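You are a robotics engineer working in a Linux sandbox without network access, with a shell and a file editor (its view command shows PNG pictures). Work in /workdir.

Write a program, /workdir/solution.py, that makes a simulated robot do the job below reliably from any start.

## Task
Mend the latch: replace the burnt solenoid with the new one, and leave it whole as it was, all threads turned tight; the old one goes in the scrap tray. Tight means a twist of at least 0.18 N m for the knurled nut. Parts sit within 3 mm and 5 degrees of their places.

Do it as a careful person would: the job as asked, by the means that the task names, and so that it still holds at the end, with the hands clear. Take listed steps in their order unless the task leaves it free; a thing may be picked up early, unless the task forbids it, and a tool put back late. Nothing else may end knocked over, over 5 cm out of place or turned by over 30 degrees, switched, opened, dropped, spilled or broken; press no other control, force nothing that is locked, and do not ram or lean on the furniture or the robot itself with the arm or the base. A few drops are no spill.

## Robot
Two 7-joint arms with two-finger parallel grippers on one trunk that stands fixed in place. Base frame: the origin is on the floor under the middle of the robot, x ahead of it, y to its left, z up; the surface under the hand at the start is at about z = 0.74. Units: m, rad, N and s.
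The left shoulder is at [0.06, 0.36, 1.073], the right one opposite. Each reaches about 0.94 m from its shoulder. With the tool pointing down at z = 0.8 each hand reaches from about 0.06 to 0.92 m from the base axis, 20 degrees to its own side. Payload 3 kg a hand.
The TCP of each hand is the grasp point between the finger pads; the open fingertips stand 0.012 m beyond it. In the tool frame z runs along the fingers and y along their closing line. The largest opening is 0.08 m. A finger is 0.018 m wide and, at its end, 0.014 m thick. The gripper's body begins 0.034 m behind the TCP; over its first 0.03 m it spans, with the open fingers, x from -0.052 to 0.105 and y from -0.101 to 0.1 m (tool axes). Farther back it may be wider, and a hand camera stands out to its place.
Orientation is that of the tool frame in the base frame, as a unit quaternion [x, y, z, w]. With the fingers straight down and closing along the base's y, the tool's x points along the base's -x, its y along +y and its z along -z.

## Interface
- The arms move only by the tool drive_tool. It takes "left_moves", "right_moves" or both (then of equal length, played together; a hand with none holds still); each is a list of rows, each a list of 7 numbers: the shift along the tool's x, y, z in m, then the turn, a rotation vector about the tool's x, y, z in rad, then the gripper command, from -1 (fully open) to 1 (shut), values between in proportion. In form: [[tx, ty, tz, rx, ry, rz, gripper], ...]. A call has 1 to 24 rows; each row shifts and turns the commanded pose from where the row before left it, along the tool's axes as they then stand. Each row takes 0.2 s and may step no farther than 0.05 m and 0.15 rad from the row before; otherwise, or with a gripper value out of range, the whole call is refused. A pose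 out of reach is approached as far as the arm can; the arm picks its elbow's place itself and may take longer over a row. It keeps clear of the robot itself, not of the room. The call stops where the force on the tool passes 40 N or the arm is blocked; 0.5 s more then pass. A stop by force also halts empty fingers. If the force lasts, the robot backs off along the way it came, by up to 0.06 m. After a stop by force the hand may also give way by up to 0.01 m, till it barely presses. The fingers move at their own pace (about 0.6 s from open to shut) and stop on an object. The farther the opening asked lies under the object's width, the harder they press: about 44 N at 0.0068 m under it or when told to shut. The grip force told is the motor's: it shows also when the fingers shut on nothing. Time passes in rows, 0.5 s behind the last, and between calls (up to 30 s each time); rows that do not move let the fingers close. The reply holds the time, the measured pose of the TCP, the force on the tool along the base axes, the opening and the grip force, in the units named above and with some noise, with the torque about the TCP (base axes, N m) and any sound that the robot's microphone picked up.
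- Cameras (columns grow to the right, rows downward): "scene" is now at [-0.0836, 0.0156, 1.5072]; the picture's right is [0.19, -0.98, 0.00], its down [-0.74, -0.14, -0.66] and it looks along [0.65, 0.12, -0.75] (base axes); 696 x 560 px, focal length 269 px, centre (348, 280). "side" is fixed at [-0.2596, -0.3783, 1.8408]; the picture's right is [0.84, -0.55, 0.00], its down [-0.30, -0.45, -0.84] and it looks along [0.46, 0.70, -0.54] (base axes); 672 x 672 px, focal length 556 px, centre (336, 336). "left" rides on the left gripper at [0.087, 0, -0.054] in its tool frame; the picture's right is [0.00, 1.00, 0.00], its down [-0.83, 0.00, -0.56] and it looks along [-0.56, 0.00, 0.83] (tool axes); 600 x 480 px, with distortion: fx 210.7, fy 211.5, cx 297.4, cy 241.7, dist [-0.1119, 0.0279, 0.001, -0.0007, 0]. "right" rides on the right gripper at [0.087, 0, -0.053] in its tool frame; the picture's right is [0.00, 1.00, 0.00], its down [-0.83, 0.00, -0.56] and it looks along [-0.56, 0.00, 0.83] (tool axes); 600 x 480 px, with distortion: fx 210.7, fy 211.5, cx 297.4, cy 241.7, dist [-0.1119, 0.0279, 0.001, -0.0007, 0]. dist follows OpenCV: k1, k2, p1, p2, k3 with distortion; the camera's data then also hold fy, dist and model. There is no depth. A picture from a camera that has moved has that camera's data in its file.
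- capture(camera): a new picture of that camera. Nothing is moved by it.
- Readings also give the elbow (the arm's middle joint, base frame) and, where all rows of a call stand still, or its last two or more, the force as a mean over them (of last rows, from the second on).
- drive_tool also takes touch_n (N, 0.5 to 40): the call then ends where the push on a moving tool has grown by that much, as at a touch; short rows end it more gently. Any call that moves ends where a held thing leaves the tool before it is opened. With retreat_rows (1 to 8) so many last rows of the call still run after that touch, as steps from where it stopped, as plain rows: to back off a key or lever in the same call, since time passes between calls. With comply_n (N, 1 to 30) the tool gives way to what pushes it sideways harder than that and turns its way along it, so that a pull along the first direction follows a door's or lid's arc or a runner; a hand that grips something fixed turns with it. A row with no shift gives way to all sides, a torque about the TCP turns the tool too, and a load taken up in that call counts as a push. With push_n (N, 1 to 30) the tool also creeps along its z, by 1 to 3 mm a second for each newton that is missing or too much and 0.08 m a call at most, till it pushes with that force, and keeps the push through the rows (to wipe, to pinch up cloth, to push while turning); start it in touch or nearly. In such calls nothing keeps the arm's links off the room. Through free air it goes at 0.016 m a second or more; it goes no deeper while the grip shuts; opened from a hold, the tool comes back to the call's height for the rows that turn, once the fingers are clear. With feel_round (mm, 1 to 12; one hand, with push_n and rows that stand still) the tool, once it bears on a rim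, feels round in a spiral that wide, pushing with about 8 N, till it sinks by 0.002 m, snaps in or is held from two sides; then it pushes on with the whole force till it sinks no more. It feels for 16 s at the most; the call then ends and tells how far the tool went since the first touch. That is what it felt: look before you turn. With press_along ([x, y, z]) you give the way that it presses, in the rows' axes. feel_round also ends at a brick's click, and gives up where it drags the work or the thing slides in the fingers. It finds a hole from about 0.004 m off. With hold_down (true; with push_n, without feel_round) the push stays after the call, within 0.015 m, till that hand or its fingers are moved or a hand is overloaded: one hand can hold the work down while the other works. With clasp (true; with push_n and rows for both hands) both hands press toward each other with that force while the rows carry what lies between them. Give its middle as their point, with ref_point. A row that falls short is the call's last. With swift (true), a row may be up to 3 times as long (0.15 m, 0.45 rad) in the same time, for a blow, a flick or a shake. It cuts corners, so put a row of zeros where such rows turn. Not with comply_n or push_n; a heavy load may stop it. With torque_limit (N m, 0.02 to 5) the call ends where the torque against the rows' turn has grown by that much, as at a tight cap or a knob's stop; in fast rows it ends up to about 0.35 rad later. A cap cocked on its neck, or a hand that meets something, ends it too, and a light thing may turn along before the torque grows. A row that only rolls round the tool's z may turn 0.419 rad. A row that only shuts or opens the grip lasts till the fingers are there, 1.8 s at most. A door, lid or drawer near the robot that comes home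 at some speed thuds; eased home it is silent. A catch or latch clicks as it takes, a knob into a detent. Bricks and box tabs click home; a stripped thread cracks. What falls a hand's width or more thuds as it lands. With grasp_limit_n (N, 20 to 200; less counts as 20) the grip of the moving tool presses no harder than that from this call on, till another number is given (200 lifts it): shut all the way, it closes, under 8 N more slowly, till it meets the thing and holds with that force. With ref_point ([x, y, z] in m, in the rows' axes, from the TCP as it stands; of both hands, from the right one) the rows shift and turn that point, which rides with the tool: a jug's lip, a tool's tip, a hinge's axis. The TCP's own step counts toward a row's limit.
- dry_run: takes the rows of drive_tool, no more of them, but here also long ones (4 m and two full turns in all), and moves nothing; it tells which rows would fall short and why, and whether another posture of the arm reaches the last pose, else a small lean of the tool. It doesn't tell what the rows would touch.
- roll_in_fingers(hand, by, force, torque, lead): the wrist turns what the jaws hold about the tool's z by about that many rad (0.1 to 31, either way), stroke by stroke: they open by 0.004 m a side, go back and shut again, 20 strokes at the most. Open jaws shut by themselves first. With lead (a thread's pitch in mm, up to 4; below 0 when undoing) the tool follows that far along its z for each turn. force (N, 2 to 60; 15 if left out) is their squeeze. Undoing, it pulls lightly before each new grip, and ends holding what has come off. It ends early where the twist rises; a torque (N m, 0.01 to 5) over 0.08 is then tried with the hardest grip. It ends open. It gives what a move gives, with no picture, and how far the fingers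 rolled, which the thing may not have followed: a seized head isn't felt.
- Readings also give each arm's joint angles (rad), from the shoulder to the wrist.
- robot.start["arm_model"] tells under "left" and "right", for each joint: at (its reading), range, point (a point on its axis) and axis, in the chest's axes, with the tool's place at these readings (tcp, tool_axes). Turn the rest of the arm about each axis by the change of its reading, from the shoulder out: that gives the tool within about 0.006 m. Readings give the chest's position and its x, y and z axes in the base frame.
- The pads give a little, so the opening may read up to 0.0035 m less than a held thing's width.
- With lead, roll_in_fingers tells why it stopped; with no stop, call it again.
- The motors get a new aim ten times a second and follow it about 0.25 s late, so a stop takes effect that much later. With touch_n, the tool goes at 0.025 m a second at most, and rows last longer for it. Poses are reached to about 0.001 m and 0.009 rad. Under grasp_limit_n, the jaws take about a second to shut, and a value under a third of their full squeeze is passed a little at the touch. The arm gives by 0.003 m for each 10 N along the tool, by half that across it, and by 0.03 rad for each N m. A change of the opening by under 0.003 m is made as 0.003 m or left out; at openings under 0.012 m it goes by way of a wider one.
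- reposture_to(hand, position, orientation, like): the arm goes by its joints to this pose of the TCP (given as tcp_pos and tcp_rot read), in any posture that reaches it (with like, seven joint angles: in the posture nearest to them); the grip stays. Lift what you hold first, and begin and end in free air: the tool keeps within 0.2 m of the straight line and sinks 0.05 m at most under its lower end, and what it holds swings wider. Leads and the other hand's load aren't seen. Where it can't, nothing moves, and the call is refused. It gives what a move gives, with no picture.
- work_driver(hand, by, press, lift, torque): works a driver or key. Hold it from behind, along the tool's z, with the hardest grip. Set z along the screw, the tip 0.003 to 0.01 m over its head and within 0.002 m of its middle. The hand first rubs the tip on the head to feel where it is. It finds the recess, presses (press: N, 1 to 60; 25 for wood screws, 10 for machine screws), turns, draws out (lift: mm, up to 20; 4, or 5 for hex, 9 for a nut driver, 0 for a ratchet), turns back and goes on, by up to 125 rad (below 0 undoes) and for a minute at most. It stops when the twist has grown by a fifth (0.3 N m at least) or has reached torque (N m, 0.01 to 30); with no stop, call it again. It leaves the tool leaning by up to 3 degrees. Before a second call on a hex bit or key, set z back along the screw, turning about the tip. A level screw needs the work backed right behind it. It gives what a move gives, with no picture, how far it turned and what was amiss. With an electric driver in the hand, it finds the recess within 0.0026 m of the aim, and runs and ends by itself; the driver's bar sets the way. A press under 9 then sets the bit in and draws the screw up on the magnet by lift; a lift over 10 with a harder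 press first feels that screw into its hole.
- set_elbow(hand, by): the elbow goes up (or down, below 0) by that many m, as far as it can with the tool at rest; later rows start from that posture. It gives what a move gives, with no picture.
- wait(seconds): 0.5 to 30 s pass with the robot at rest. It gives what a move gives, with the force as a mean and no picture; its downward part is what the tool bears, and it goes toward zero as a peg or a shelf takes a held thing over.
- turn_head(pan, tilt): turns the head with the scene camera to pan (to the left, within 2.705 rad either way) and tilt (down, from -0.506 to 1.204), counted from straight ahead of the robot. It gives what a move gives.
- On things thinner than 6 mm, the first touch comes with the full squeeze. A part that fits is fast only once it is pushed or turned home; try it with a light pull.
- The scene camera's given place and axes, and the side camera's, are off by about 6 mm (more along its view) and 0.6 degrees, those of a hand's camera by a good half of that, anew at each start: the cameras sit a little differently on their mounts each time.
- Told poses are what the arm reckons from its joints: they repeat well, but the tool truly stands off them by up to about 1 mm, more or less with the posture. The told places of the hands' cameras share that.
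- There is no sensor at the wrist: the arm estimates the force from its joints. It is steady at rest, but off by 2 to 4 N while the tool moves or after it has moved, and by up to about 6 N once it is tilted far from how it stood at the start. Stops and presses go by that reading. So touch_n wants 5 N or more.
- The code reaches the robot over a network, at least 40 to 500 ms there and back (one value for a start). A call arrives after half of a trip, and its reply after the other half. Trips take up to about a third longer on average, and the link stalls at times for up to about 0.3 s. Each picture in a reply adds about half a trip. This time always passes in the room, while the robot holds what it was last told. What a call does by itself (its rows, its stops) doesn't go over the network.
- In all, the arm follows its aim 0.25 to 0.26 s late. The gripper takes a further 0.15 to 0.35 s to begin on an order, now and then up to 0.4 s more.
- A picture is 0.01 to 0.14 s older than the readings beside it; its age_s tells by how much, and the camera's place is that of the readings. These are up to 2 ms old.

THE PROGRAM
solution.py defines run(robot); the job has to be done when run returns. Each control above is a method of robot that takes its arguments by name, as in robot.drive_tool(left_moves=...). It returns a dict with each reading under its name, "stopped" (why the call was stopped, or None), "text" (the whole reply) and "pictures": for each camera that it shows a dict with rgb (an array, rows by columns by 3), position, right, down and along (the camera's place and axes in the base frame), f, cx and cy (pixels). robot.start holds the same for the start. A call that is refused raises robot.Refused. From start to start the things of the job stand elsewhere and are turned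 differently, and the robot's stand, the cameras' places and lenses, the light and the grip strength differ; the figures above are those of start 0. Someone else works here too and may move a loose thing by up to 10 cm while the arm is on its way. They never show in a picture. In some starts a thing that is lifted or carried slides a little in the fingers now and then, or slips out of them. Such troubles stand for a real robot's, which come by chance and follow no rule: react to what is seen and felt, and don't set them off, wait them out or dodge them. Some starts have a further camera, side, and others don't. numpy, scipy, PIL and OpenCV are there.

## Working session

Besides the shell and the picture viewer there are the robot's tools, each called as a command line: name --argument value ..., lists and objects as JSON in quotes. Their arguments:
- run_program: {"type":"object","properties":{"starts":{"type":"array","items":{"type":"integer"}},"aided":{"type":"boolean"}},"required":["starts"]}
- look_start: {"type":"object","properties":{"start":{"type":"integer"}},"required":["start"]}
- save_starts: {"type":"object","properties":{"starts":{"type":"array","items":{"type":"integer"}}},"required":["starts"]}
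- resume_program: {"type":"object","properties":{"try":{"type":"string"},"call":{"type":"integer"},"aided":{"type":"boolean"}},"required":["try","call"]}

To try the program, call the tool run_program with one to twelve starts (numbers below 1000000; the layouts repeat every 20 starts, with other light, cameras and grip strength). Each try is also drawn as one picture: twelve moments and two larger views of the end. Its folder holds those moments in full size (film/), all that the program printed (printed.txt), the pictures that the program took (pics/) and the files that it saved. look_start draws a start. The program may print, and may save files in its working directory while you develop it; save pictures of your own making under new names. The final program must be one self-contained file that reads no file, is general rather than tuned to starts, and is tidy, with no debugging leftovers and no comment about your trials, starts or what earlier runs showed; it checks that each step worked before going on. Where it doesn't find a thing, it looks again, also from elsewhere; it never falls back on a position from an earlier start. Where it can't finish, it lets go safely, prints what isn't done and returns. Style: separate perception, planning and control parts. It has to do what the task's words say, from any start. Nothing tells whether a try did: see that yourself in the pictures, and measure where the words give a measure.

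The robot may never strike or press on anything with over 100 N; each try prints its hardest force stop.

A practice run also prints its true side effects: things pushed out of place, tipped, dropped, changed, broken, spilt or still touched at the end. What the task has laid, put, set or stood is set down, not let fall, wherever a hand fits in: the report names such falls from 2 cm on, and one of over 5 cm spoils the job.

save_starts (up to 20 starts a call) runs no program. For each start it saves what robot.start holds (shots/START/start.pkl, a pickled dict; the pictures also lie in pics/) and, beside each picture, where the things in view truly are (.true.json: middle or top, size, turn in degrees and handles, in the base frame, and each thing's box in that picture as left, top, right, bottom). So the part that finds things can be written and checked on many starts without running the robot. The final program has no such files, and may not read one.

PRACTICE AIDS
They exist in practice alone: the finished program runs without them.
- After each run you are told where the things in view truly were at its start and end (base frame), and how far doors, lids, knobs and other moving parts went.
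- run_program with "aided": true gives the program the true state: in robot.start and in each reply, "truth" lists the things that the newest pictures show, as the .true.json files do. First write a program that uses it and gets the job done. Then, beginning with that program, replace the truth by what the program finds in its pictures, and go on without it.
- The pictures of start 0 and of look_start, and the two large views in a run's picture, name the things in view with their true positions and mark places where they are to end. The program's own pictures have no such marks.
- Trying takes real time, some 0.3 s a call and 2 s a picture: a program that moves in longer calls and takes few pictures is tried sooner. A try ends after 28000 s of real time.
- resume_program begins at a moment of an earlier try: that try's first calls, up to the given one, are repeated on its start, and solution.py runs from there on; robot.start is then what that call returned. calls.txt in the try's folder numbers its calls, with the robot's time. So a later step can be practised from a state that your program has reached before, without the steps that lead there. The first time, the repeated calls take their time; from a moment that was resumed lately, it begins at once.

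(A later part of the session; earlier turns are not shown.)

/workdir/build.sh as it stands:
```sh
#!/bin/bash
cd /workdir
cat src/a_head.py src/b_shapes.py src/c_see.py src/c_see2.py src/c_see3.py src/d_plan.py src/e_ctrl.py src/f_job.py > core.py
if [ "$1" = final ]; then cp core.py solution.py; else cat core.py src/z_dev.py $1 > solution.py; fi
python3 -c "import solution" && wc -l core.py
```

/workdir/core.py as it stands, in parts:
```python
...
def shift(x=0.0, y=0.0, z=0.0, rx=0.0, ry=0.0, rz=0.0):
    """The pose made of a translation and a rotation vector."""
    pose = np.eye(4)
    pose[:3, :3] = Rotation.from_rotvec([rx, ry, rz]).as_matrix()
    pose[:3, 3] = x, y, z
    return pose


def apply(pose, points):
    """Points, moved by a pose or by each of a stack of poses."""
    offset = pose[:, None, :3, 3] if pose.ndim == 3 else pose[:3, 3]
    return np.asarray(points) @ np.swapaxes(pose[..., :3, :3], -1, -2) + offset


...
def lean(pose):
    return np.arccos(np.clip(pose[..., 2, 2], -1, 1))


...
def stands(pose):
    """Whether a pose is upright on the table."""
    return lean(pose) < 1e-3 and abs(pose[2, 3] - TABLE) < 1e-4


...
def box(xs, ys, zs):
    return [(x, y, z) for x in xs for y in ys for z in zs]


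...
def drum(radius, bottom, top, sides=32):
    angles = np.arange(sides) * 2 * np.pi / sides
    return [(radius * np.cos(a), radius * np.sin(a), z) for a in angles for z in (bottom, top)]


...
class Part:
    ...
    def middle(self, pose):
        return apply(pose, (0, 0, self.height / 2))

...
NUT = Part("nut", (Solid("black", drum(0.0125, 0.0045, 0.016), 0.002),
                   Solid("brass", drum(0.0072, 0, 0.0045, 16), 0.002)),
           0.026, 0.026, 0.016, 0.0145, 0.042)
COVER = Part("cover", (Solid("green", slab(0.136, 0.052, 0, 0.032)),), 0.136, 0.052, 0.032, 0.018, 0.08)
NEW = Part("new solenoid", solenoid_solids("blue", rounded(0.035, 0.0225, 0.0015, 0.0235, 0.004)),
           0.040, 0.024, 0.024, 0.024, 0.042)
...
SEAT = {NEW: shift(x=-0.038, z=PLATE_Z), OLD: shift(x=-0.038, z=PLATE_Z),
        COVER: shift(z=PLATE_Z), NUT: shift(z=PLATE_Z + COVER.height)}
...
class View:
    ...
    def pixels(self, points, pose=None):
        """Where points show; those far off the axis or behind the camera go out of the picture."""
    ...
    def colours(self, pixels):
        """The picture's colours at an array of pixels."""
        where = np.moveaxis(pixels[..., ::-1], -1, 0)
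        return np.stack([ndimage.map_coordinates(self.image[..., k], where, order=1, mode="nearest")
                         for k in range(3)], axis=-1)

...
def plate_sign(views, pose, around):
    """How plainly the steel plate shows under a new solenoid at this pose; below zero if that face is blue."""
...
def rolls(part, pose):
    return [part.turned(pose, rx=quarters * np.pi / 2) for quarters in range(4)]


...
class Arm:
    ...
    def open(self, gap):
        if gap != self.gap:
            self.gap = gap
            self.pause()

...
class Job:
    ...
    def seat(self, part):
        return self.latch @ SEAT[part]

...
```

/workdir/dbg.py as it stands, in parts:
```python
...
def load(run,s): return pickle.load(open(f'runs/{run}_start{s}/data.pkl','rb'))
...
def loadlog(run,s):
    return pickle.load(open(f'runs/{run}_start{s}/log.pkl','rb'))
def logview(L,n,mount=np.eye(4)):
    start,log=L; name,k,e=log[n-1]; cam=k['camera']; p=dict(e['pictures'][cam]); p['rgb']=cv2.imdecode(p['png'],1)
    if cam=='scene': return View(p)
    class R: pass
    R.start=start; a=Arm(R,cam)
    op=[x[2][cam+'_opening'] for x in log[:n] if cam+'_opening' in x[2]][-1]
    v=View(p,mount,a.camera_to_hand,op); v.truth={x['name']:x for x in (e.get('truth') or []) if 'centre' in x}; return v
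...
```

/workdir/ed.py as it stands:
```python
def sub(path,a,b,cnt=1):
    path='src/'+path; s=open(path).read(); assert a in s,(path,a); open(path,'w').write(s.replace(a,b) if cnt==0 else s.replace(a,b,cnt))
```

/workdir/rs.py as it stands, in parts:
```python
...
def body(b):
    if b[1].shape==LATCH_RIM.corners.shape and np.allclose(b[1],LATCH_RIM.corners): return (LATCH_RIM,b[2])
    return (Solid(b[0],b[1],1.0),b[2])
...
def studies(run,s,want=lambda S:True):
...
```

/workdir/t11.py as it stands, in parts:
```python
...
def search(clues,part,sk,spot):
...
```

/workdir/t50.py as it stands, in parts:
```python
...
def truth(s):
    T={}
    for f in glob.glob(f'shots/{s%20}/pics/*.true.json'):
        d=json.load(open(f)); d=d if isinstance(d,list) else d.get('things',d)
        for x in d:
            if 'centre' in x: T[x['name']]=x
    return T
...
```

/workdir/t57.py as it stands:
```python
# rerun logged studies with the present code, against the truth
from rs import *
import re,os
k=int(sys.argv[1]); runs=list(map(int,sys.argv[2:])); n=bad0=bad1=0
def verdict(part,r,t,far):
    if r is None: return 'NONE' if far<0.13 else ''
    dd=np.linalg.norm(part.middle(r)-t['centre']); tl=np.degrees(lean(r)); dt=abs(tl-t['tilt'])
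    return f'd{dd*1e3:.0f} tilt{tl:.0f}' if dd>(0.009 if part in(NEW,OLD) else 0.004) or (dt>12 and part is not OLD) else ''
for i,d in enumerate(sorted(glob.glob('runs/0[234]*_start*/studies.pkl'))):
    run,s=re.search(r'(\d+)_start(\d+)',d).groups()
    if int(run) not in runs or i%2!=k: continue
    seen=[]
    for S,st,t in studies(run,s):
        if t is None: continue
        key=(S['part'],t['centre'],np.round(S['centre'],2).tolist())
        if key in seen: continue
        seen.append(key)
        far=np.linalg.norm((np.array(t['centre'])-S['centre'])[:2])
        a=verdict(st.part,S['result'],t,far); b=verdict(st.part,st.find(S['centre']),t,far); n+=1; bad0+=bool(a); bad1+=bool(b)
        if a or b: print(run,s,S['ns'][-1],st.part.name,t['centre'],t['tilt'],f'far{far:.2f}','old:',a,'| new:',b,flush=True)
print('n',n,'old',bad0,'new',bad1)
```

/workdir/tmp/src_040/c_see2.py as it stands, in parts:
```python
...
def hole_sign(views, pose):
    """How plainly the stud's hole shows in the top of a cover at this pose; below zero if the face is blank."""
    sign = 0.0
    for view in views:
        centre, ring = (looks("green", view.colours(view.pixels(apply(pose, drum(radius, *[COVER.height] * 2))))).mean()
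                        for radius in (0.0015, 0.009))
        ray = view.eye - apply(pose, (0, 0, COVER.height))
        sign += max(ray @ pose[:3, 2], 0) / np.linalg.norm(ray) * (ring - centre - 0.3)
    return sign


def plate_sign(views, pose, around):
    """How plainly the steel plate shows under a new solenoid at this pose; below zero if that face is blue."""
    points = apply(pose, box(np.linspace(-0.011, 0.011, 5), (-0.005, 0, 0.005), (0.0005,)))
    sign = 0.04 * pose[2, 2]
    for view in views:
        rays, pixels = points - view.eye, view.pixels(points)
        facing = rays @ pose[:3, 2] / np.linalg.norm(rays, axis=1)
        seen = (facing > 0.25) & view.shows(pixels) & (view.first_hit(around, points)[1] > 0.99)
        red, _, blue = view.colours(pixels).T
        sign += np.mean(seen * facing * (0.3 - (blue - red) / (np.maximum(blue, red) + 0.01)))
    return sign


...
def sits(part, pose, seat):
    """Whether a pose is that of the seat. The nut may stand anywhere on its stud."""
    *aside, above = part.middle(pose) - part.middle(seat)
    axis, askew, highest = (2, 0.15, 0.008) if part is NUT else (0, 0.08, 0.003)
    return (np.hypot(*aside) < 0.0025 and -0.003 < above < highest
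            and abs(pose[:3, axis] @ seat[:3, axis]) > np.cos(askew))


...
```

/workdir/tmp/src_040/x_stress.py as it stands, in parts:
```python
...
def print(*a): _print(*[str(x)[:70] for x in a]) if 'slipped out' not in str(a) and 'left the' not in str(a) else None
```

View /workdir/tmp/a.png

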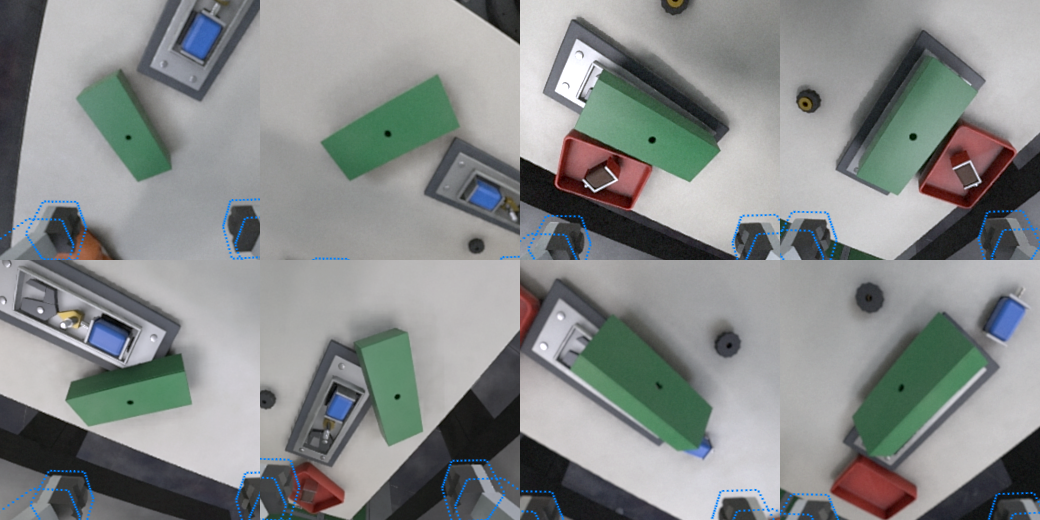

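```bash
cd /workdir && cat > t59.py <<'E'
from rs import *
import re
out=[]
for d in sorted(glob.glob('runs/0[234]*_start*/studies.pkl')):
    run,s=re.search(r'(\d+)_start(\d+)',d).groups()
    SS=[S for S in pickle.load(open(d,'rb')) if S['part']=='cover' and S['result'] is not None]
    if not SS: continue
    L=loadlog(run,s); seen=[]
    for S in SS:
        views=[logview(L,n,S['mount']) for n in S['ns']]; t=None
        for v in views: t=v.truth.get('latch cover',t)
        r=S['result']
        if t is None:
            if run!='029': continue
            t=dict(tilt=0,centre=COVER.middle(r).round(3).tolist())
        if t['centre'] in seen or np.linalg.norm(COVER.middle(r)-t['centre'])>0.005: continue
        seen.append(t['centre'])
        for v in views: v.image=v.image.astype(np.float16)
        out.append((run,s,S['ns'][-1],views,r,t['tilt']))
pickle.dump(out,open('tmp/covers.pkl','wb')); print(len(out))
E
python3 t59.py; cat > t60.py <<'E'
from dbg import *
C=pickle.load(open('tmp/covers.pkl','rb'))
def contrasts(view,pose):
    spots=np.array(box((-0.0015,0,0.0015),(-0.0015,0,0.0015),(0,)))
    centre,ring=(view.colours(view.pixels(apply(pose,np.array(p)+(0,0,COVER.height)))) for p in (spots,drum(0.008,0,0)))
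    c=np.linalg.norm(centre[:,None]-ring,axis=-1)/np.linalg.norm(ring,axis=-1)
    return np.percentile(c,25,axis=1).max()
top=[];bot=[]
for run,s,n,views,r,tilt in C:
    for v in views: v.image=v.image.astype(np.float32)
    a,b=rolls(COVER,r)[::2]
    if abs(tilt-90)<10: continue
    if abs(np.degrees(lean(a))-tilt)>abs(np.degrees(lean(b))-tilt): a,b=b,a
    for pose,l in ((a,top),(b,bot)):
        w=np.array([(lambda ray:max(ray@pose[:3,2],0)/np.linalg.norm(ray))(v.eye-apply(pose,(0,0,COVER.height))) for v in views])
        if w.sum()>0.5: c=np.array([contrasts(v,pose) for v in views]); l.append((round(float(w@c.clip(0,0.6)/w.sum()),2),run,s,n,tilt,c.round(2).tolist()))
print(len(top),*sorted(top)[:6],sep='\n'); print(len(bot),*sorted(bot)[-8:],sep='\n')
E
python3 t60.py
```

```text
250
223
(0.48, '024', '1', 173, 0, [0.46000000834465027, 0.27000001072883606, 1.8200000524520874, 2.2100000381469727])
(0.48, '029', '203', 202, 0, [1.2999999523162842, 2.119999885559082, 0.41999998688697815, 0.30000001192092896])
(0.49, '027', '101', 329, 0, [0.44999998807907104, 0.30000001192092896, 1.940000057220459, 2.569999933242798])
(0.5, '026', '101', 346, 0, [0.4699999988079071, 0.3400000035762787, 1.9700000286102295, 2.5899999141693115])
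(0.51, '029', '211', 181, 0, [2.819999933242798, 1.5700000524520874, 0.3400000035762787, 0.5199999809265137])
(0.51, '039', '1002', 177, 0, [1.600000023841858, 1.7300000190734863, 0.3700000047683716, 0.46000000834465027])
7
(0.07, '027', '108', 116, 180, [0.029999999329447746, 0.03999999910593033, 0.14000000059604645, 0.07999999821186066])
(0.08, '028', '113', 486, 180, [0.029999999329447746, 0.029999999329447746, 0.17000000178813934, 0.10000000149011612])
(0.09, '028', '113', 425, 180, [0.14000000059604645, 0.11999999731779099, 0.07000000029802322, 0.03999999910593033])
(0.13, '030', '126', 96, 161, [0.15000000596046448, 0.05000000074505806, 0.05999999865889549, 0.20000000298023224])
(0.17, '030', '126', 296, 180, [0.18000000715255737, 0.1899999976158142, 0.23000000417232513, 0.07999999821186066])
(0.18, '026', '100', 310, 180, [0.5199999809265137, 0.05000000074505806, 0.09000000357627869, 0.07000000029802322])
(0.19, '027', '108', 397, 180, [0.49000000953674316, 0.03999999910593033, 0.10000000149011612, 0.11999999731779099])
```

```bash
cd /workdir && python3 - <<'E'
s=open('src/c_see2.py').read()
a=s.index('    sign = 0.0\n    for view in views:\n        centre, ring'); b=s.index('def plate_sign')
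new='''    top = pose @ shift(z=COVER.height)
    hole, ring = apply(top, box(*[(-0.0015, 0, 0.0015)] * 2, (0,))), apply(top, drum(0.008, 0, 0))
    sign = 0.0
    for view in views:
        inner, outer = view.colours(view.pixels(hole)), view.colours(view.pixels(ring))
        contrasts = np.linalg.norm(inner[:, None] - outer, axis=-1) / (np.linalg.norm(outer, axis=-1) + 0.01)
        ray = view.eye - top[:3, 3]
        facing = max(ray @ top[:3, 2], 0) / np.linalg.norm(ray)
        sign += facing * (min(np.percentile(contrasts, 25, axis=1).max(), 0.6) - 0.32)
    return sign


'''
open('src/c_see2.py','w').write(s[:a]+new+s[b:])
E
./build.sh; cat > t61.py <<'E'
from dbg import *
C=pickle.load(open('tmp/covers.pkl','rb')); bad=0; m=[]
for run,s,n,views,r,tilt in C:
    for v in views: v.image=v.image.astype(np.float32)
    a,b=rolls(COVER,r)[::2]; sa,sb=hole_sign(views,a),hole_sign(views,b)
    if abs(tilt-90)<10: print('side',run,s,n,round(sa,2),round(sb,2),end=' | '); continue
    if abs(np.degrees(lean(a))-tilt)>abs(np.degrees(lean(b))-tilt): sa,sb=sb,sa
    m.append(sa-sb)
print(); print(len(m),np.round(sorted(m)[:8],2))
E
python3 t61.py
(OMP_NUM_THREADS=1 OPENBLAS_NUM_THREADS=1 python3 t57.py 0 27 28 30 35 40 > tmp/r0.txt 2>&1 &  OMP_NUM_THREADS=1 OPENBLAS_NUM_THREADS=1 python3 t57.py 1 27 28 30 35 40 > tmp/r1.txt 2>&1; wait)
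```

```text
1905 core.py
side 026 100 269 -0.02 0.05 | side 026 100 289 -0.04 0.08 | side 026 100 331 0.1 -0.06 | side 026 101 250 0.08 0.03 | side 026 103 301 -0.13 0.08 | side 026 103 321 0.05 -0.09 | side 026 105 96 0.0 -0.23 | side 026 105 281 -0.08 0.11 | side 026 105 302 0.12 -0.1 | side 027 108 377 0.06 0.12 | side 027 108 418 -0.05 0.12 | side 027 108 460 0.1 -0.01 | side 028 113 456 0.03 0.12 | side 028 113 506 0.07 -0.01 | side 028 116 499 -0.01 -0.1 | side 030 126 324 0.12 -0.04 | side 035 131 258 0.12 -0.09 | side 035 133 356 0.11 -0.04 | side 035 136 347 -0.13 0.08 | side 035 136 367 0.09 -0.1 | 
230 [0.32 0.4  0.46 0.48 0.49 0.52 0.54 0.54]
Still running in the background as job /tmp/bash_jobs.1000/b6f5473ea86c (pid 11740).
```

```bash
cd /workdir && cat tmp/r0.txt tmp/r1.txt | grep -v "new: $"
```

```text
028 112 425 burnt solenoid [0.496, 0.026, 0.752] 180 far0.07 old: NONE | new: NONE
028 112 628 burnt solenoid [0.496, 0.026, 0.752] 180 far0.08 old: NONE | new: NONE
028 116 108 nut [0.49, 0.007, 0.758] 0 far0.00 old: d2 tilt23 | new: d2 tilt23
028 116 374 new solenoid [0.414, -0.161, 0.752] 90 far0.08 old: d4 tilt0 | new: d4 tilt0
028 118 143 cover [0.438, -0.031, 0.776] 13 far0.22 old:  | new: d9 tilt99
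028 118 227 cover [0.438, -0.031, 0.776] 13 far0.21 old:  | new: d2 tilt168
028 118 469 cover [0.438, -0.031, 0.776] 13 far0.21 old: d7 tilt81 | new: d7 tilt81
030 126 182 new solenoid [0.312, -0.198, 0.752] 90 far0.15 old: d8 tilt10 | new: d8 tilt10
035 132 124 burnt solenoid [0.488, 0.054, 0.752] 180 far0.05 old: NONE | new: NONE
035 134 476 nut [0.6, -0.058, 0.753] 90 far0.02 old: d2 tilt8 | new: d2 tilt8
n 343 old 40 new 10
035 133 226 new solenoid [0.489, -0.065, 0.752] 90 far0.04 old: d4 tilt0 | new: d4 tilt0
035 135 327 nut [0.459, -0.159, 0.75] 24 far0.06 old: d2 tilt0 | new: d2 tilt0
035 137 239 new solenoid [0.428, -0.067, 0.756] 62 far0.01 old: d8 tilt25 | new: d8 tilt25
n 321 old 15 new 3
```

```bash
cd /workdir && cat > t62.py <<'E'
from rs import *
import re
M=[];N=[]
for d in sorted(glob.glob('runs/0[234]*_start*/studies.pkl')):
    run,s=re.search(r'(\d+)_start(\d+)',d).groups(); L=None
    for S in pickle.load(open(d,'rb')):
        r=S['result']
        if r is None or S['part']!='new solenoid': continue
        latch=S['around'][0][2]; seated=np.linalg.norm(NEW.middle(r)-NEW.middle(latch@SEAT[NEW]))<0.004
        if not seated and (not stands(r) or int(run) not in (25,29,40)): continue
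        L=L or loadlog(run,s); views=[logview(L,n,S['mount']) for n in S['ns']]; around=[body(b) for b in S['around']]
        sg=[plate_sign(views,p,around) for p in rolls(NEW,r)]
        (M if seated else N).append((round(float(sg[0]-max(sg[1:])),3),round(float(np.degrees(lean(r))),1),run,s))
print('seated',len(M),sorted(M)[:5],max(m[1] for m in M)); print('table',len(N),sorted(N)[:5])
E
python3 t62.py
```

```text
seated 78 [(0.141, 1.0, '028', '116'), (0.141, 1.1, '033', '121'), (0.141, 2.5, '030', '126'), (0.149, 1.0, '029', '201'), (0.16, 0.3, '028', '115')] 6.7
table 47 [(0.04, 0.0, '025', '19'), (0.088, 0.0, '025', '8'), (0.088, 0.0, '029', '202'), (0.091, 0.0, '025', '2'), (0.091, 0.0, '029', '201')]
```

```bash
cd /workdir && python3 - <<'E'
from ed import sub
sub('c_see2.py','''            and abs(pose[:3, axis] @ seat[:3, axis]) > np.cos(askew))
''','''            and abs(pose[:3, axis] @ seat[:3, axis]) > np.cos(askew) and (part is NUT or lean(pose) < 0.3))
''')
E
./build.sh src/x_stress.py; rm -rf tmp/src_041; cp -r src tmp/src_041; rm -f tmp/covers.pkl; df -h /workdir | tail -1
```

```text
1905 core.py
/dev/vda        252G  9.2G   72G  12% /
```

run_program --starts '[160,161,162,164,165,166,168,171]' --aided true

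```text
start 160: the program ran to its end; ended at 1632 s after 845 calls; force stops 0; side effects: none; picture: runs/041_start160/film.png
truly, at the start (base frame, m): solenoid middle [0.657, 0.021, 0.752], turned -125.0 degrees; latch cover middle [0.548, 0.051, 0.769], turned -90.0 degrees; knurled nut middle [0.548, 0.051, 0.793], turned -90.0 degrees; scrap tray top [0.577, 0.231, 0.744], turned -4.0 degrees; scrap tray middle [0.577, 0.231, 0.752], turned -4.0 degrees; orange t-shirt middle [0.547, -0.456, 0.763], its own corners (two of the hem, then the upper outer ends) [[0.458, -0.476, 0.742], [0.528, -0.535, 0.755], [0.602, -0.544, 0.751], [0.512, -0.355, 0.741]], the middle of its top edge [0.654, -0.489, 0.754], 24% lying open
truly, at the end (base frame, m): solenoid middle [0.657, 0.021, 0.752], turned -125.0 degrees; latch cover middle [0.548, 0.051, 0.769], turned -90.0 degrees; knurled nut middle [0.987, 0.303, 0.753], turned -18.0 degrees; scrap tray top [0.577, 0.231, 0.744], turned -4.0 degrees; scrap tray middle [0.577, 0.231, 0.752], turned -4.0 degrees; orange t-shirt middle [0.547, -0.456, 0.763], its own corners (two of the hem, then the upper outer ends) [[0.458, -0.476, 0.742], [0.528, -0.535, 0.755], [0.602, -0.544, 0.751], [0.512, -0.355, 0.741]], the middle of its top edge [0.654, -0.489, 0.754], 24% lying open
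the nut is nowhere to be seen; trying again
the nut is nowhere to be seen; trying again
the nut is nowhere to be seen; trying again
the nut is nowhere to be seen; trying again
the nut is nowhere to be seen; trying again
the nut is nowhere to be seen; trying again
the nut is nowhere to be seen; giving up
Stopped: the nut is nowhere to be seen. Not done: take the nut off; ta

start 161: the program ran to its end; ended at 1083 s after 552 calls; force stops 0; side effects: none; picture: runs/041_start161/film.png
truly, at the start (base frame, m): solenoid middle [0.485, -0.136, 0.752], turned 149.0 degrees; latch cover middle [0.398, -0.099, 0.769], turned -90.0 degrees; knurled nut middle [0.398, -0.099, 0.793], turned -90.0 degrees; scrap tray top [0.302, -0.103, 0.744], turned -80.0 degrees; scrap tray middle [0.302, -0.103, 0.752], turned -80.0 degrees; orange t-shirt middle [0.397, -0.606, 0.763], its own corners (two of the hem, then the upper outer ends) [[0.308, -0.626, 0.742], [0.378, -0.685, 0.755], [0.452, -0.694, 0.751], [0.362, -0.505, 0.741]], the middle of its top edge [0.504, -0.639, 0.754], 24% lying open; leaflet middle [0.755, -0.195, 0.873], turned -102.0 degrees
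truly, at the end (base frame, m): solenoid middle [0.398, -0.131, 0.765], turned -90.0 degrees; latch cover middle [0.399, -0.099, 0.769], turned -90.0 degrees; knurled nut middle [0.398, -0.099, 0.793], turned 65.0 degrees; burnt solenoid middle [0.3, -0.097, 0.756], turned -137.0 degrees; scrap tray top [0.299, -0.102, 0.744], turned -81.0 degrees; orange t-shirt middle [0.397, -0.606, 0.763], its own corners (two of the hem, then the upper outer ends) [[0.308, -0.626, 0.742], [0.378, -0.685, 0.755], [0.452, -0.694, 0.751], [0.362, -0.505, 0.741]], the middle of its top edge [0.504, -0.639, 0.754], 24% lying open
the new solenoid has been moved; trying again
the right hand was stopped on its way (stopped in row 8 (right hand): 
The latch is mended, and the burnt solenoid lies in the scrap tray.

start 162: the program ran to its end; ended at 1004 s after 555 calls; force stops 0; side effects: none; picture: runs/041_start162/film.png
truly, at the start (base frame, m): solenoid middle [0.468, -0.105, 0.752], turned 164.0 degrees; latch cover middle [0.398, 0.051, 0.769], turned -90.0 degrees; knurled nut middle [0.398, 0.051, 0.793], turned -90.0 degrees; scrap tray top [0.377, 0.203, 0.744], turned 14.0 degrees; leaflet middle [0.678, -0.055, 0.873], turned -71.0 degrees; scrap tray middle [0.377, 0.203, 0.752], turned 14.0 degrees; orange t-shirt middle [0.397, -0.456, 0.763], its own corners (two of the hem, then the upper outer ends) [[0.308, -0.476, 0.742], [0.378, -0.535, 0.755], [0.452, -0.544, 0.751], [0.362, -0.355, 0.741]], the middle of its top edge [0.504, -0.489, 0.754], 24% lying open
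truly, at the end (base frame, m): solenoid middle [0.398, 0.019, 0.765], turned -90.0 degrees; latch cover middle [0.398, 0.051, 0.769], turned -90.0 degrees; knurled nut middle [0.398, 0.051, 0.793], turned -102.0 degrees; burnt solenoid middle [0.373, 0.208, 0.756], turned -41.0 degrees; scrap tray top [0.377, 0.203, 0.744], turned 14.0 degrees; orange t-shirt middle [0.397, -0.456, 0.763], its own corners (two of the hem, then the upper outer ends) [[0.308, -0.476, 0.742], [0.378, -0.535, 0.755], [0.452, -0.544, 0.751], [0.362, -0.355, 0.741]], the middle of its top edge [0.504, -0.489, 0.754], 24% lying open; scrap tray middle [0.377, 0.203, 0.752], turned 14.0 degrees
the new solenoid has tipped in the fingers; trying again
The latch is mended, and the burnt solenoid lies in the scrap tray.

start 164: the program ran to its end; ended at 931 s after 436 calls; force stops 0; side effects: none; picture: runs/041_start164/film.png
truly, at the start (base frame, m): solenoid middle [0.595, -0.215, 0.752], turned -165.0 degrees; latch cover middle [0.498, 0.001, 0.769], turned -90.0 degrees; knurled nut middle [0.498, 0.001, 0.793], turned -90.0 degrees; scrap tray top [0.508, 0.16, 0.744], turned -6.0 degrees; scrap tray middle [0.508, 0.16, 0.752], turned -6.0 degrees; leaflet middle [0.774, 0.021, 0.873], turned -80.0 degrees; orange t-shirt middle [0.497, -0.506, 0.763], its own corners (two of the hem, then the upper outer ends) [[0.408, -0.526, 0.742], [0.478, -0.585, 0.755], [0.552, -0.594, 0.751], [0.462, -0.405, 0.741]], the middle of its top edge [0.604, -0.539, 0.754], 24% lying open
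truly, at the end (base frame, m): solenoid middle [0.498, -0.031, 0.765], turned -90.0 degrees; latch cover middle [0.498, 0.001, 0.769], turned -90.0 degrees; knurled nut middle [0.498, 0.001, 0.793], turned -25.0 degrees; burnt solenoid middle [0.507, 0.168, 0.756], turned -61.0 degrees; scrap tray top [0.508, 0.16, 0.744], turned -6.0 degrees; orange t-shirt middle [0.497, -0.506, 0.763], its own corners (two of the hem, then the upper outer ends) [[0.408, -0.526, 0.742], [0.478, -0.585, 0.755], [0.552, -0.594, 0.751], [0.462, -0.405, 0.741]], the middle of its top edge [0.604, -0.539, 0.754], 24% lying open; scrap tray middle [0.508, 0.16, 0.752], turned -6.0 degrees
The latch is mended, and the burnt solenoid lies in the scrap tray.

start 165: the program ran to its end; ended at 1534 s after 801 calls; force stops 0; side effects: none; picture: runs/041_start165/film.png
truly, at the start (base frame, m): solenoid middle [0.408, -0.209, 0.752], turned 124.0 degrees; latch cover middle [0.398, -0.049, 0.769], turned -90.0 degrees; knurled nut middle [0.398, -0.049, 0.793], turned -90.0 degrees; scrap tray top [0.429, 0.112, 0.744], turned 18.0 degrees; scrap tray middle [0.429, 0.112, 0.752], turned 18.0 degrees; leaflet middle [0.77, -0.099, 0.873], turned -74.0 degrees; orange t-shirt middle [0.397, -0.556, 0.763], its own corners (two of the hem, then the upper outer ends) [[0.308, -0.576, 0.742], [0.378, -0.635, 0.755], [0.452, -0.644, 0.751], [0.362, -0.455, 0.741]], the middle of its top edge [0.504, -0.589, 0.754], 24% lying open
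truly, at the end (base frame, m): solenoid middle [0.408, -0.209, 0.752], turned 124.0 degrees; latch cover middle [0.398, -0.049, 0.769], turned -90.0 degrees; knurled nut middle [0.893, -0.892, 0.753], turned -74.0 degrees; scrap tray top [0.429, 0.112, 0.744], turned 18.0 degrees; scrap tray middle [0.429, 0.112, 0.752], turned 18.0 degrees; orange t-shirt middle [0.397, -0.556, 0.763], its own corners (two of the hem, then the upper outer ends) [[0.308, -0.576, 0.742], [0.378, -0.635, 0.755], [0.452, -0.644, 0.751], [0.362, -0.455, 0.741]], the middle of its top edge [0.504, -0.589, 0.754], 24% lying open
the nut is nowhere to be seen; trying again
the nut is nowhere to be seen; trying again
the nut is nowhere to be seen; trying again
the nut is nowhere to be seen; trying again
the nut is nowhere to be seen; trying again
the nut is nowhere to be seen; giving up
Stopped: the nut is nowhere to be seen. Not done: take the nut off; ta

start 166: the program ran to its end; ended at 1097 s after 622 calls; force stops 0; side effects: none; picture: runs/041_start166/film.png
truly, at the start (base frame, m): solenoid middle [0.374, -0.065, 0.752], turned -28.0 degrees; latch cover middle [0.448, -0.049, 0.769], turned -90.0 degrees; knurled nut middle [0.448, -0.049, 0.793], turned -90.0 degrees; scrap tray top [0.434, 0.143, 0.744], turned -14.0 degrees; leaflet middle [0.848, -0.118, 0.873], turned -98.0 degrees; scrap tray middle [0.434, 0.143, 0.752], turned -14.0 degrees; orange t-shirt middle [0.447, -0.556, 0.763], its own corners (two of the hem, then the upper outer ends) [[0.358, -0.576, 0.742], [0.428, -0.635, 0.755], [0.502, -0.644, 0.751], [0.412, -0.455, 0.741]], the middle of its top edge [0.554, -0.589, 0.754], 24% lying open
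truly, at the end (base frame, m): solenoid middle [0.448, -0.081, 0.765], turned -90.0 degrees; latch cover middle [0.448, -0.048, 0.769], turned -90.0 degrees; knurled nut middle [0.448, -0.049, 0.793], turned 64.0 degrees; burnt solenoid middle [0.432, 0.137, 0.756], turned -70.0 degrees; scrap tray top [0.434, 0.143, 0.744], turned -14.0 degrees; orange t-shirt middle [0.447, -0.556, 0.763], its own corners (two of the hem, then the upper outer ends) [[0.358, -0.576, 0.742], [0.428, -0.635, 0.755], [0.502, -0.644, 0.751], [0.412, -0.455, 0.741]], the middle of its top edge [0.554, -0.589, 0.754], 24% lying open; scrap tray middle [0.434, 0.143, 0.752], turned -14.0 degrees
the new solenoid does not sit in its place; trying again
The latch is mended, and the burnt solenoid lies in the scrap tray.

start 168: the program ran to its end; ended at 794 s after 457 calls; force stops 0; side effects: none; picture: runs/041_start168/film.png
truly, at the start (base frame, m): solenoid middle [0.38, -0.258, 0.752], turned 87.0 degrees; latch cover middle [0.398, -0.049, 0.769], turned -90.0 degrees; knurled nut middle [0.398, -0.049, 0.793], turned -90.0 degrees; scrap tray top [0.403, 0.142, 0.744], turned 5.0 degrees; scrap tray middle [0.403, 0.142, 0.752], turned 5.0 degrees; leaflet middle [0.749, -0.074, 0.873], turned -73.0 degrees; orange t-shirt middle [0.397, -0.556, 0.763], its own corners (two of the hem, then the upper outer ends) [[0.308, -0.576, 0.742], [0.378, -0.635, 0.755], [0.452, -0.644, 0.751], [0.362, -0.455, 0.741]], the middle of its top edge [0.504, -0.589, 0.754], 24% lying open
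truly, at the end (base frame, m): solenoid middle [0.398, -0.081, 0.765], turned -91.0 degrees; latch cover middle [0.398, -0.049, 0.769], turned -90.0 degrees; knurled nut middle [0.398, -0.049, 0.793], turned 125.0 degrees; burnt solenoid middle [0.407, 0.147, 0.756], turned -120.0 degrees; scrap tray top [0.403, 0.142, 0.744], turned 5.0 degrees; orange t-shirt middle [0.397, -0.556, 0.763], its own corners (two of the hem, then the upper outer ends) [[0.308, -0.576, 0.742], [0.378, -0.635, 0.755], [0.452, -0.644, 0.751], [0.362, -0.455, 0.741]], the middle of its top edge [0.504, -0.589, 0.754], 24% lying open; scrap tray middle [0.403, 0.142, 0.752], turned 5.0 degrees
the fingers did not close on the burnt solenoid; trying again
The latch is mended, and the burnt solenoid lies in the scrap tray.

start 171: the program ran to its end; ended at 813 s after 447 calls; force stops 0; side effects: none; picture: runs/041_start171/film.png
truly, at the start (base frame, m): solenoid middle [0.33, -0.002, 0.752], turned 58.0 degrees; latch cover middle [0.398, 0.001, 0.769], turned -90.0 degrees; knurled nut middle [0.398, 0.001, 0.793], turned -90.0 degrees; scrap tray top [0.343, 0.176, 0.744], turned -32.0 degrees; leaflet middle [0.667, -0.016, 0.873], turned -74.0 degrees; scrap tray middle [0.343, 0.176, 0.752], turned -32.0 degrees
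truly, at the end (base frame, m): solenoid middle [0.398, -0.031, 0.765], turned -90.0 degrees; latch cover middle [0.398, 0.001, 0.769], turned -90.0 degrees; knurled nut middle [0.398, 0.001, 0.793], turned -144.0 degrees; burnt solenoid middle [0.346, 0.185, 0.756], turned -85.0 degrees; scrap tray top [0.343, 0.178, 0.744], turned -30.0 degrees; orange t-shirt middle [0.397, -0.506, 0.763], its own corners (two of the hem, then the upper outer ends) [[0.308, -0.526, 0.742], [0.378, -0.585, 0.755], [0.452, -0.594, 0.751], [0.362, -0.405, 0.741]], the middle of its top edge [0.504, -0.539, 0.754], 24% lying open; scrap tray middle [0.343, 0.178, 0.752], turned -30.0 degrees
The latch is mended, and the burnt solenoid lies in the scrap tray.
```

```bash
cd /workdir && python3 lv.py 041 166 0 700 | grep -B14 -A5 "does not sit" | cut -c1-140; echo ------; python3 lv.py 041 162 0 700 | grep -B7 -A3 "tipped" | cut -c1-140; echo -----;  python3 lv.py 041 161 0 700 | grep -B6 -A2 "stopped on" | cut -c1-140
```

```text
 righting_grasp left [-7.7,-0,-17.2][-40,0,-90] w0.052000000000000005 g0.076 False rest [-1,0,1][-5,0,-90]
#231 l 1 G [0.369,-0.1027,0.7579] [-0.1,50.0,-165.5] o 0.0506 43.2 
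 parking_place [448.3,-226.4,741][-5,0,112.2]
>> set_down
#233 l 14 T15.0 [0.4246,-0.1829,0.7855] [2.9,-6.4,-160.5] o 0.0 27.7 SLIP
!! install the left hand was stopped on its way (stopped in row 10 (left hand): the held thing left the tool; the commanded pose is now the 
 find new solenoid [426.2,-172,740][0,0,-66.1]
>> pick new solenoid
 proper_grasp right [0,0,-24][0,0,0] w0.024 g0.042 True rest [0,0,0][0,0,0]
#253 r 1 G [0.4257,-0.1728,0.7645] [0.5,0.2,113.9] o 0.0235 43.1 
>> insert
 in_fingers SLID [0,0,-24][-0,0,0] -> [3.8,1.8,-24][-0,-7,0.4]
#260 r 8 T8.0 [0.4483,-0.0853,0.7798] [-0.1,6.7,89.3] o 0.0235 43.2 TOUCH
 find new solenoid [448.8,-88,755.9][-2.3,6.7,88.9]
!! install the new solenoid does not sit in its place
 find new solenoid [448.3,-87.9,755.8][-0.4,6.7,89.3]
>> pick new solenoid
 righting_grasp right [0,0,-24][0,0,0] w0.024 g0.036 False rest [0,0,0][0,0,0]
#285 r 1 G [0.4479,-0.0858,0.7792] [-0.1,7.1,89.6] o 0.0233 43.4 
 parking_place [447.3,-196.8,740][0,0,67.2]
------
>> pick new solenoid
 proper_grasp right [0,0,-24][0,0,0] w0.024 g0.042 True rest [0,0,0][0,0,0]
#165 r 1 G [0.4622,-0.1045,0.7635] [-0.3,0.2,-16.4] o 0.0235 33.4 
>> insert
INJECT new solenoid [-58. 0. 43.]
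#169 r 1 G [0.3986,-0.0088,0.7951] [0.0,-0.2,89.8] o 0.0235 33.2 
 in_fingers SLID [0,-0,-24][0,0,0] -> [-7.6,-1.6,-25.4][-0,23.1,-0.1]
!! install the new solenoid has tipped in the fingers
 in_fingers same
 parking_place [517.9,-249.9,740][0,0,89.7]
>> set_down
-----
 find new solenoid [537,-159.9,740][0,0,147.6]
>> pick new solenoid
 proper_grasp right [0,0,-24][0,0,0] w0.024 g0.042 True rest [0,0,0][0,0,0]
#187 r 1 G [0.5366,-0.1594,0.764] [0.2,0.2,-32.4] o 0.0233 35.2 
>> insert
#189 r 18 [0.4747,-0.1588,0.786] [0.2,-0.0,22.4] o 0.0 26.8 SLIP
!! install the right hand was stopped on its way (stopped in row 9 (right hand): the held thing left the tool; the commanded pose is now the
 find new solenoid [496.6,-160.5,740][0,0,4.2]
>> pick new solenoid
--
 proper_grasp right [0,0,-18][0,0,0] w0.052 g0.08 True rest [0,0,0][0,0,0]
#243 r 1 G [0.4564,-0.2646,0.758] [0.6,0.0,67.7] o 0.0517 35.3 
>> insert
INJECT cover [-137. -50. 37.]
#247 r 1 G [0.4457,-0.2357,0.7788] [0.5,0.2,71.6] o 0.0529 34.5 
#249 r 12 T15.0 [0.4204,-0.151,0.8223] [-0.5,0.1,82.0] o 0.0525 32.9 TOUCH
!! install the right hand was stopped on its way (stopped in row 8 (right hand): the force on the tool changed by as much as was asked; the 
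 in_fingers SLID [0,0,-18][0,0,0] -> [0,0,-34.9][0,0,0]
 parking_place [517.4,-159.1,740][0,0,67.3]
```

```bash
cd /workdir && python3 - <<'E'
import glob,re
n=0
for f in sorted(glob.glob('runs/0[234]*_start*/log.txt')):
    if int(f[5:8]) not in (29,35,40,41): continue
    L=open(f).read().split('\n')
    for i,l in enumerate(L):
        if 'in_fingers' in l: n+=1
        if 'SLID' in l:
            fits=[x for x in L[i-6:i] if x.strip().startswith('fit')]
            inj=any('INJECT' in x for x in L[i-22:i])
            nxt=next((x.strip()[:60] for x in L[i+1:] if x.startswith('!!') or x.strip().startswith('sits')),'')
            print(f[5:17],'inj' if inj else '',fits[0].split()[1],l.split('->')[1].replace(', ',','),[x.split('sup')[1] for x in fits],nxt)
print(n)
E
```

```text
035_start135  blue  [2.8,-0.0,-24.0][0.0,0.0,-0.0] [' 1.00', ' 0.94', ' 0.14', ' 0.20'] sits True
035_start135 inj green  [-0.0,0.0,-33.7][0.0,0.0,0.0] [' 0.06', ' 0.18', ' 0.69', ' 0.69', ' 0.69'] !! install the cover does not go into its place
040_start157  blue  [2.7,0.0,-24.0][0.0,0.0,0.0] [' 1.00', ' 0.97', ' 1.00', ' 0.47'] sits True
041_start161 inj green  [0.0,0.0,-34.9][0.0,0.0,0.0] [' 0.07', ' 0.39', ' 0.71', ' 0.71', ' 0.71'] !! set_down the cover has slipped out
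041_start162 inj blue  [-7.6,-1.6,-25.4][-0.0,23.1,-0.1] [' 0.00', ' 0.90', ' 0.36', ' 0.35'] !! insert the new solenoid has tipped in the fingers
041_start162  blue  [2.6,0.0,-24.0][-0.0,0.0,-0.0] [' 0.96', ' 0.80', ' 0.54', ' 0.18'] sits True
041_start166  blue  [3.8,1.8,-24.0][-0.0,-7.0,0.4] [' 1.00', ' 0.95', ' 0.97', ' 0.71'] sits False
120
```

```bash
cd /workdir && ./build.sh final && awk 'length>120' solution.py | wc -l; python3 -m pyflakes solution.py 2>&1 | head; grep -n "#" solution.py | grep -v "^[0-9]*:# ---" | sed 's/^\([0-9]*\):.*# /\1 /' | cut -c1-110 | tr '\n' '|'; echo; sed -n 455,535p solution.py
```

```text
1905 core.py
0
python3.13: No module named pyflakes
30 Shapes|158 of the TCP over the underside|159 opening of the jaws on the way to it|192 beyond a solenoid's body|193 beyond the TCP|194 opening of the jaws|195 behind the TCP|197 The latch's origin is on the table under its stud; its x runs from the pocket to the stud.|234 Perception|237 How each colour stands out, as weights on red, green and blue. Where two colours|238 meet, the one listed first shows the edge.|418 the correction of the camera's told pose|419 the share of the expected edges that the pictures show|522 about along the lowest row of pictures|530 that most of a line shares|708 pixels between the rays that are cast on what is known|811 all of one colour, it looks much the same rolled over|816 upside down, it shows little but its steel|818 the cover is hollow|825 any of its sides may serve as the top|849 Planning|855 from which an arm stretches out with its elbow up|856 of the wrist from the shoulder, seen from above|857 by which the middle of the last joint's range points inward|860 between what moves and what stands|986 the part's pose in the hand's frame|987 of the part between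 the pads|988 of the jaws on the way to it|989 how the part is to stand when it is put down over the origin|990 whether the part can go to its goal in this grasp|1005 its leaflet and heaps are outlined widely, and may be brushed|1006 hand poses at which a grasp has gone wrong|1059 it might be put on its plunger|1108 the way that the hand has to lean|1161 Control|1164 the tool's axes against the hand's upright ones|1167 of what the hand is feeling for|1168 against what should not be in the way|1347 The job|1350 how far the nut rises before it is free|1351 of the TCP over the nut's seat|1352 leaves room for the error of the reading|1365 the last known pose of each part|1366 the parts that sit in the latch|1367 whether the new solenoid's pose points to its plunger|1368 the arms whose camera's mount is known|1369 the grasp in which a part is held|1370 hand poses at which a grasp has gone wrong|1371 poses that a part seemed to have left|1373 The steps, in their order|1476 What is known|1508 Looking|1632 Moving|1680 Taking and putting|1781 keeps the plunger off the stud|1797 The nut|1859 Mishaps|
    return Fit(pose @ shift(*state[:6]), np.linalg.inv(views[0].told) @ views[0].pose, close / max(expected, 12))


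class Bench:
    """What a picture from high up tells of the table: its outline, and what else stands on it."""

    CELL = 0.005

    def __init__(self, view, latch, known):
        xs = latch[0, 3] + np.arange(-0.3, 0.5, self.CELL)
        ys = latch[1, 3] + np.arange(-0.55, 0.45, self.CELL)
        points = np.array(box(xs, ys, (TABLE,)))
        shape = len(xs), len(ys)
        places = points[:, :2].reshape(*shape, 2)
        pixels = view.pixels(points)
        rgb = view.colours(pixels).reshape(*shape, 3)
        met = view.first_hit(known, points)[0].reshape(shape)
        seen = view.shows(pixels).reshape(shape) & (met != "hand")
        bare = seen & looks("table", rgb)
        other = seen & ~bare & ~ndimage.binary_dilation(seen & (met != "table"), iterations=4)

        printed = (other & ndimage.binary_fill_holes(bare | ~seen & (met == "hand"))
                   & (looks("green", rgb) | looks("black", rgb)) & (places[..., 0] > latch[0, 3] + 0.08))
        printed = ndimage.binary_opening(printed, np.ones((2, 2)))
        marks = places[largest_part(printed, ndimage.binary_dilation(printed, iterations=14))]
        foot, half = leaflet_foot(view, marks) if len(marks) > 20 else (shift(xs[-1], 0, TABLE), 1.0)
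        self.leaflet = leaflet_body(foot, half)

        steepness = np.hypot(*np.gradient(ndimage.gaussian_filter(np.log(rgb.mean(axis=-1) + 0.05), 0.7)))
        before = apply(np.linalg.inv(foot), points)[:, 0].reshape(shape) < 0
        even = bare & before & (steepness < 0.06)
        table = largest_part(even, even)
        if table.sum() < 1000:
            raise Trouble("the table does not show")
        self.edges = ConvexHull(places[table]).equations
        if self.inset(latch[:3, 3]) < 0.03:
            raise Trouble("the table does not show round the latch")

        inside = self.inset(points).reshape(shape) > 0.02
        labels, count = ndimage.label(ndimage.binary_opening(other & inside, iterations=2))
        heaps = [places[labels == k] for k in range(1, count + 1)]
        self.heaps = [(Solid("other", [(*p, z) for p in heap for z in (TABLE, TABLE + 0.06)], 1.0), np.eye(4))
                      for heap in heaps if len(heap) > 150]

    def inset(self, points):
        """How far points lie within the table's outline."""
        return -(points[..., :2] @ self.edges[:, :2].T + self.edges[:, 2]).max(axis=-1)

    def allows(self, view, pose):
        """Whether what a view seems to show at this pose is on the table, and not the leaflet's print."""
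        middle = apply(pose, [(0, 0, 0.012)])
        beyond = apply(np.linalg.inv(self.leaflet[1]), middle)[0, 0]
        return (self.inset(middle)[0] > -0.03 - max(beyond, 0) and beyond < 0.12
                and view.first_hit([self.leaflet], middle)[0][0] != "other")


def largest_part(mask, patches):
    """As much of a mask as lies in one connected patch."""
    labels, _ = ndimage.label(patches)
    return mask & (labels == np.argmax(np.bincount(labels[mask], minlength=1)))


def leaflet_foot(view, marks):
    """The middle of the leaflet's lower edge, and half its width; marks are where its print seems to lie."""
    angles = np.radians(np.arange(-35, 35.1, 1.5))
    fronts = ((marks.mean(axis=0) - marks) @ [np.cos(angles), np.sin(angles)]).max(axis=0)
    best, found = -np.inf, None
    for angle in angles[fronts < fronts.min() + 0.03]:      # about along the lowest row of pictures
        turn = shift(z=TABLE, rz=angle)
        depth, side = (marks @ turn[:2, :2]).T
        ends = np.percentile(side[depth < depth.min() + 0.12], (2, 98))
        depths = depth.min() + np.arange(-0.1, 0.005, 0.002)
        lines = apply(turn, box(depths, ends.mean() + np.linspace(-0.15, 0.15, 31), (0,)))
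        light = np.log(view.colours(view.pixels(lines)).mean(axis=-1) + 0.05).reshape(len(depths), -1)
        low, high = np.percentile(light[2:] - light[:-2], (30, 70), axis=1)
        step = np.maximum(low, -high)      # that most of a line shares
        if step.max() > best:
            foot = turn @ shift(depths[np.argmax(step > 0.7 * step.max())], ends.mean())
            best, found = step.max(), (foot, max(0.26, np.ptp(ends) / 2 + 0.04))
    return found
```

```bash
cd /workdir && md5sum solution.py && cp solution.py tmp/final_b.py
```

```text
3c046a1696ccbbb72695047432f3c059  solution.py
```

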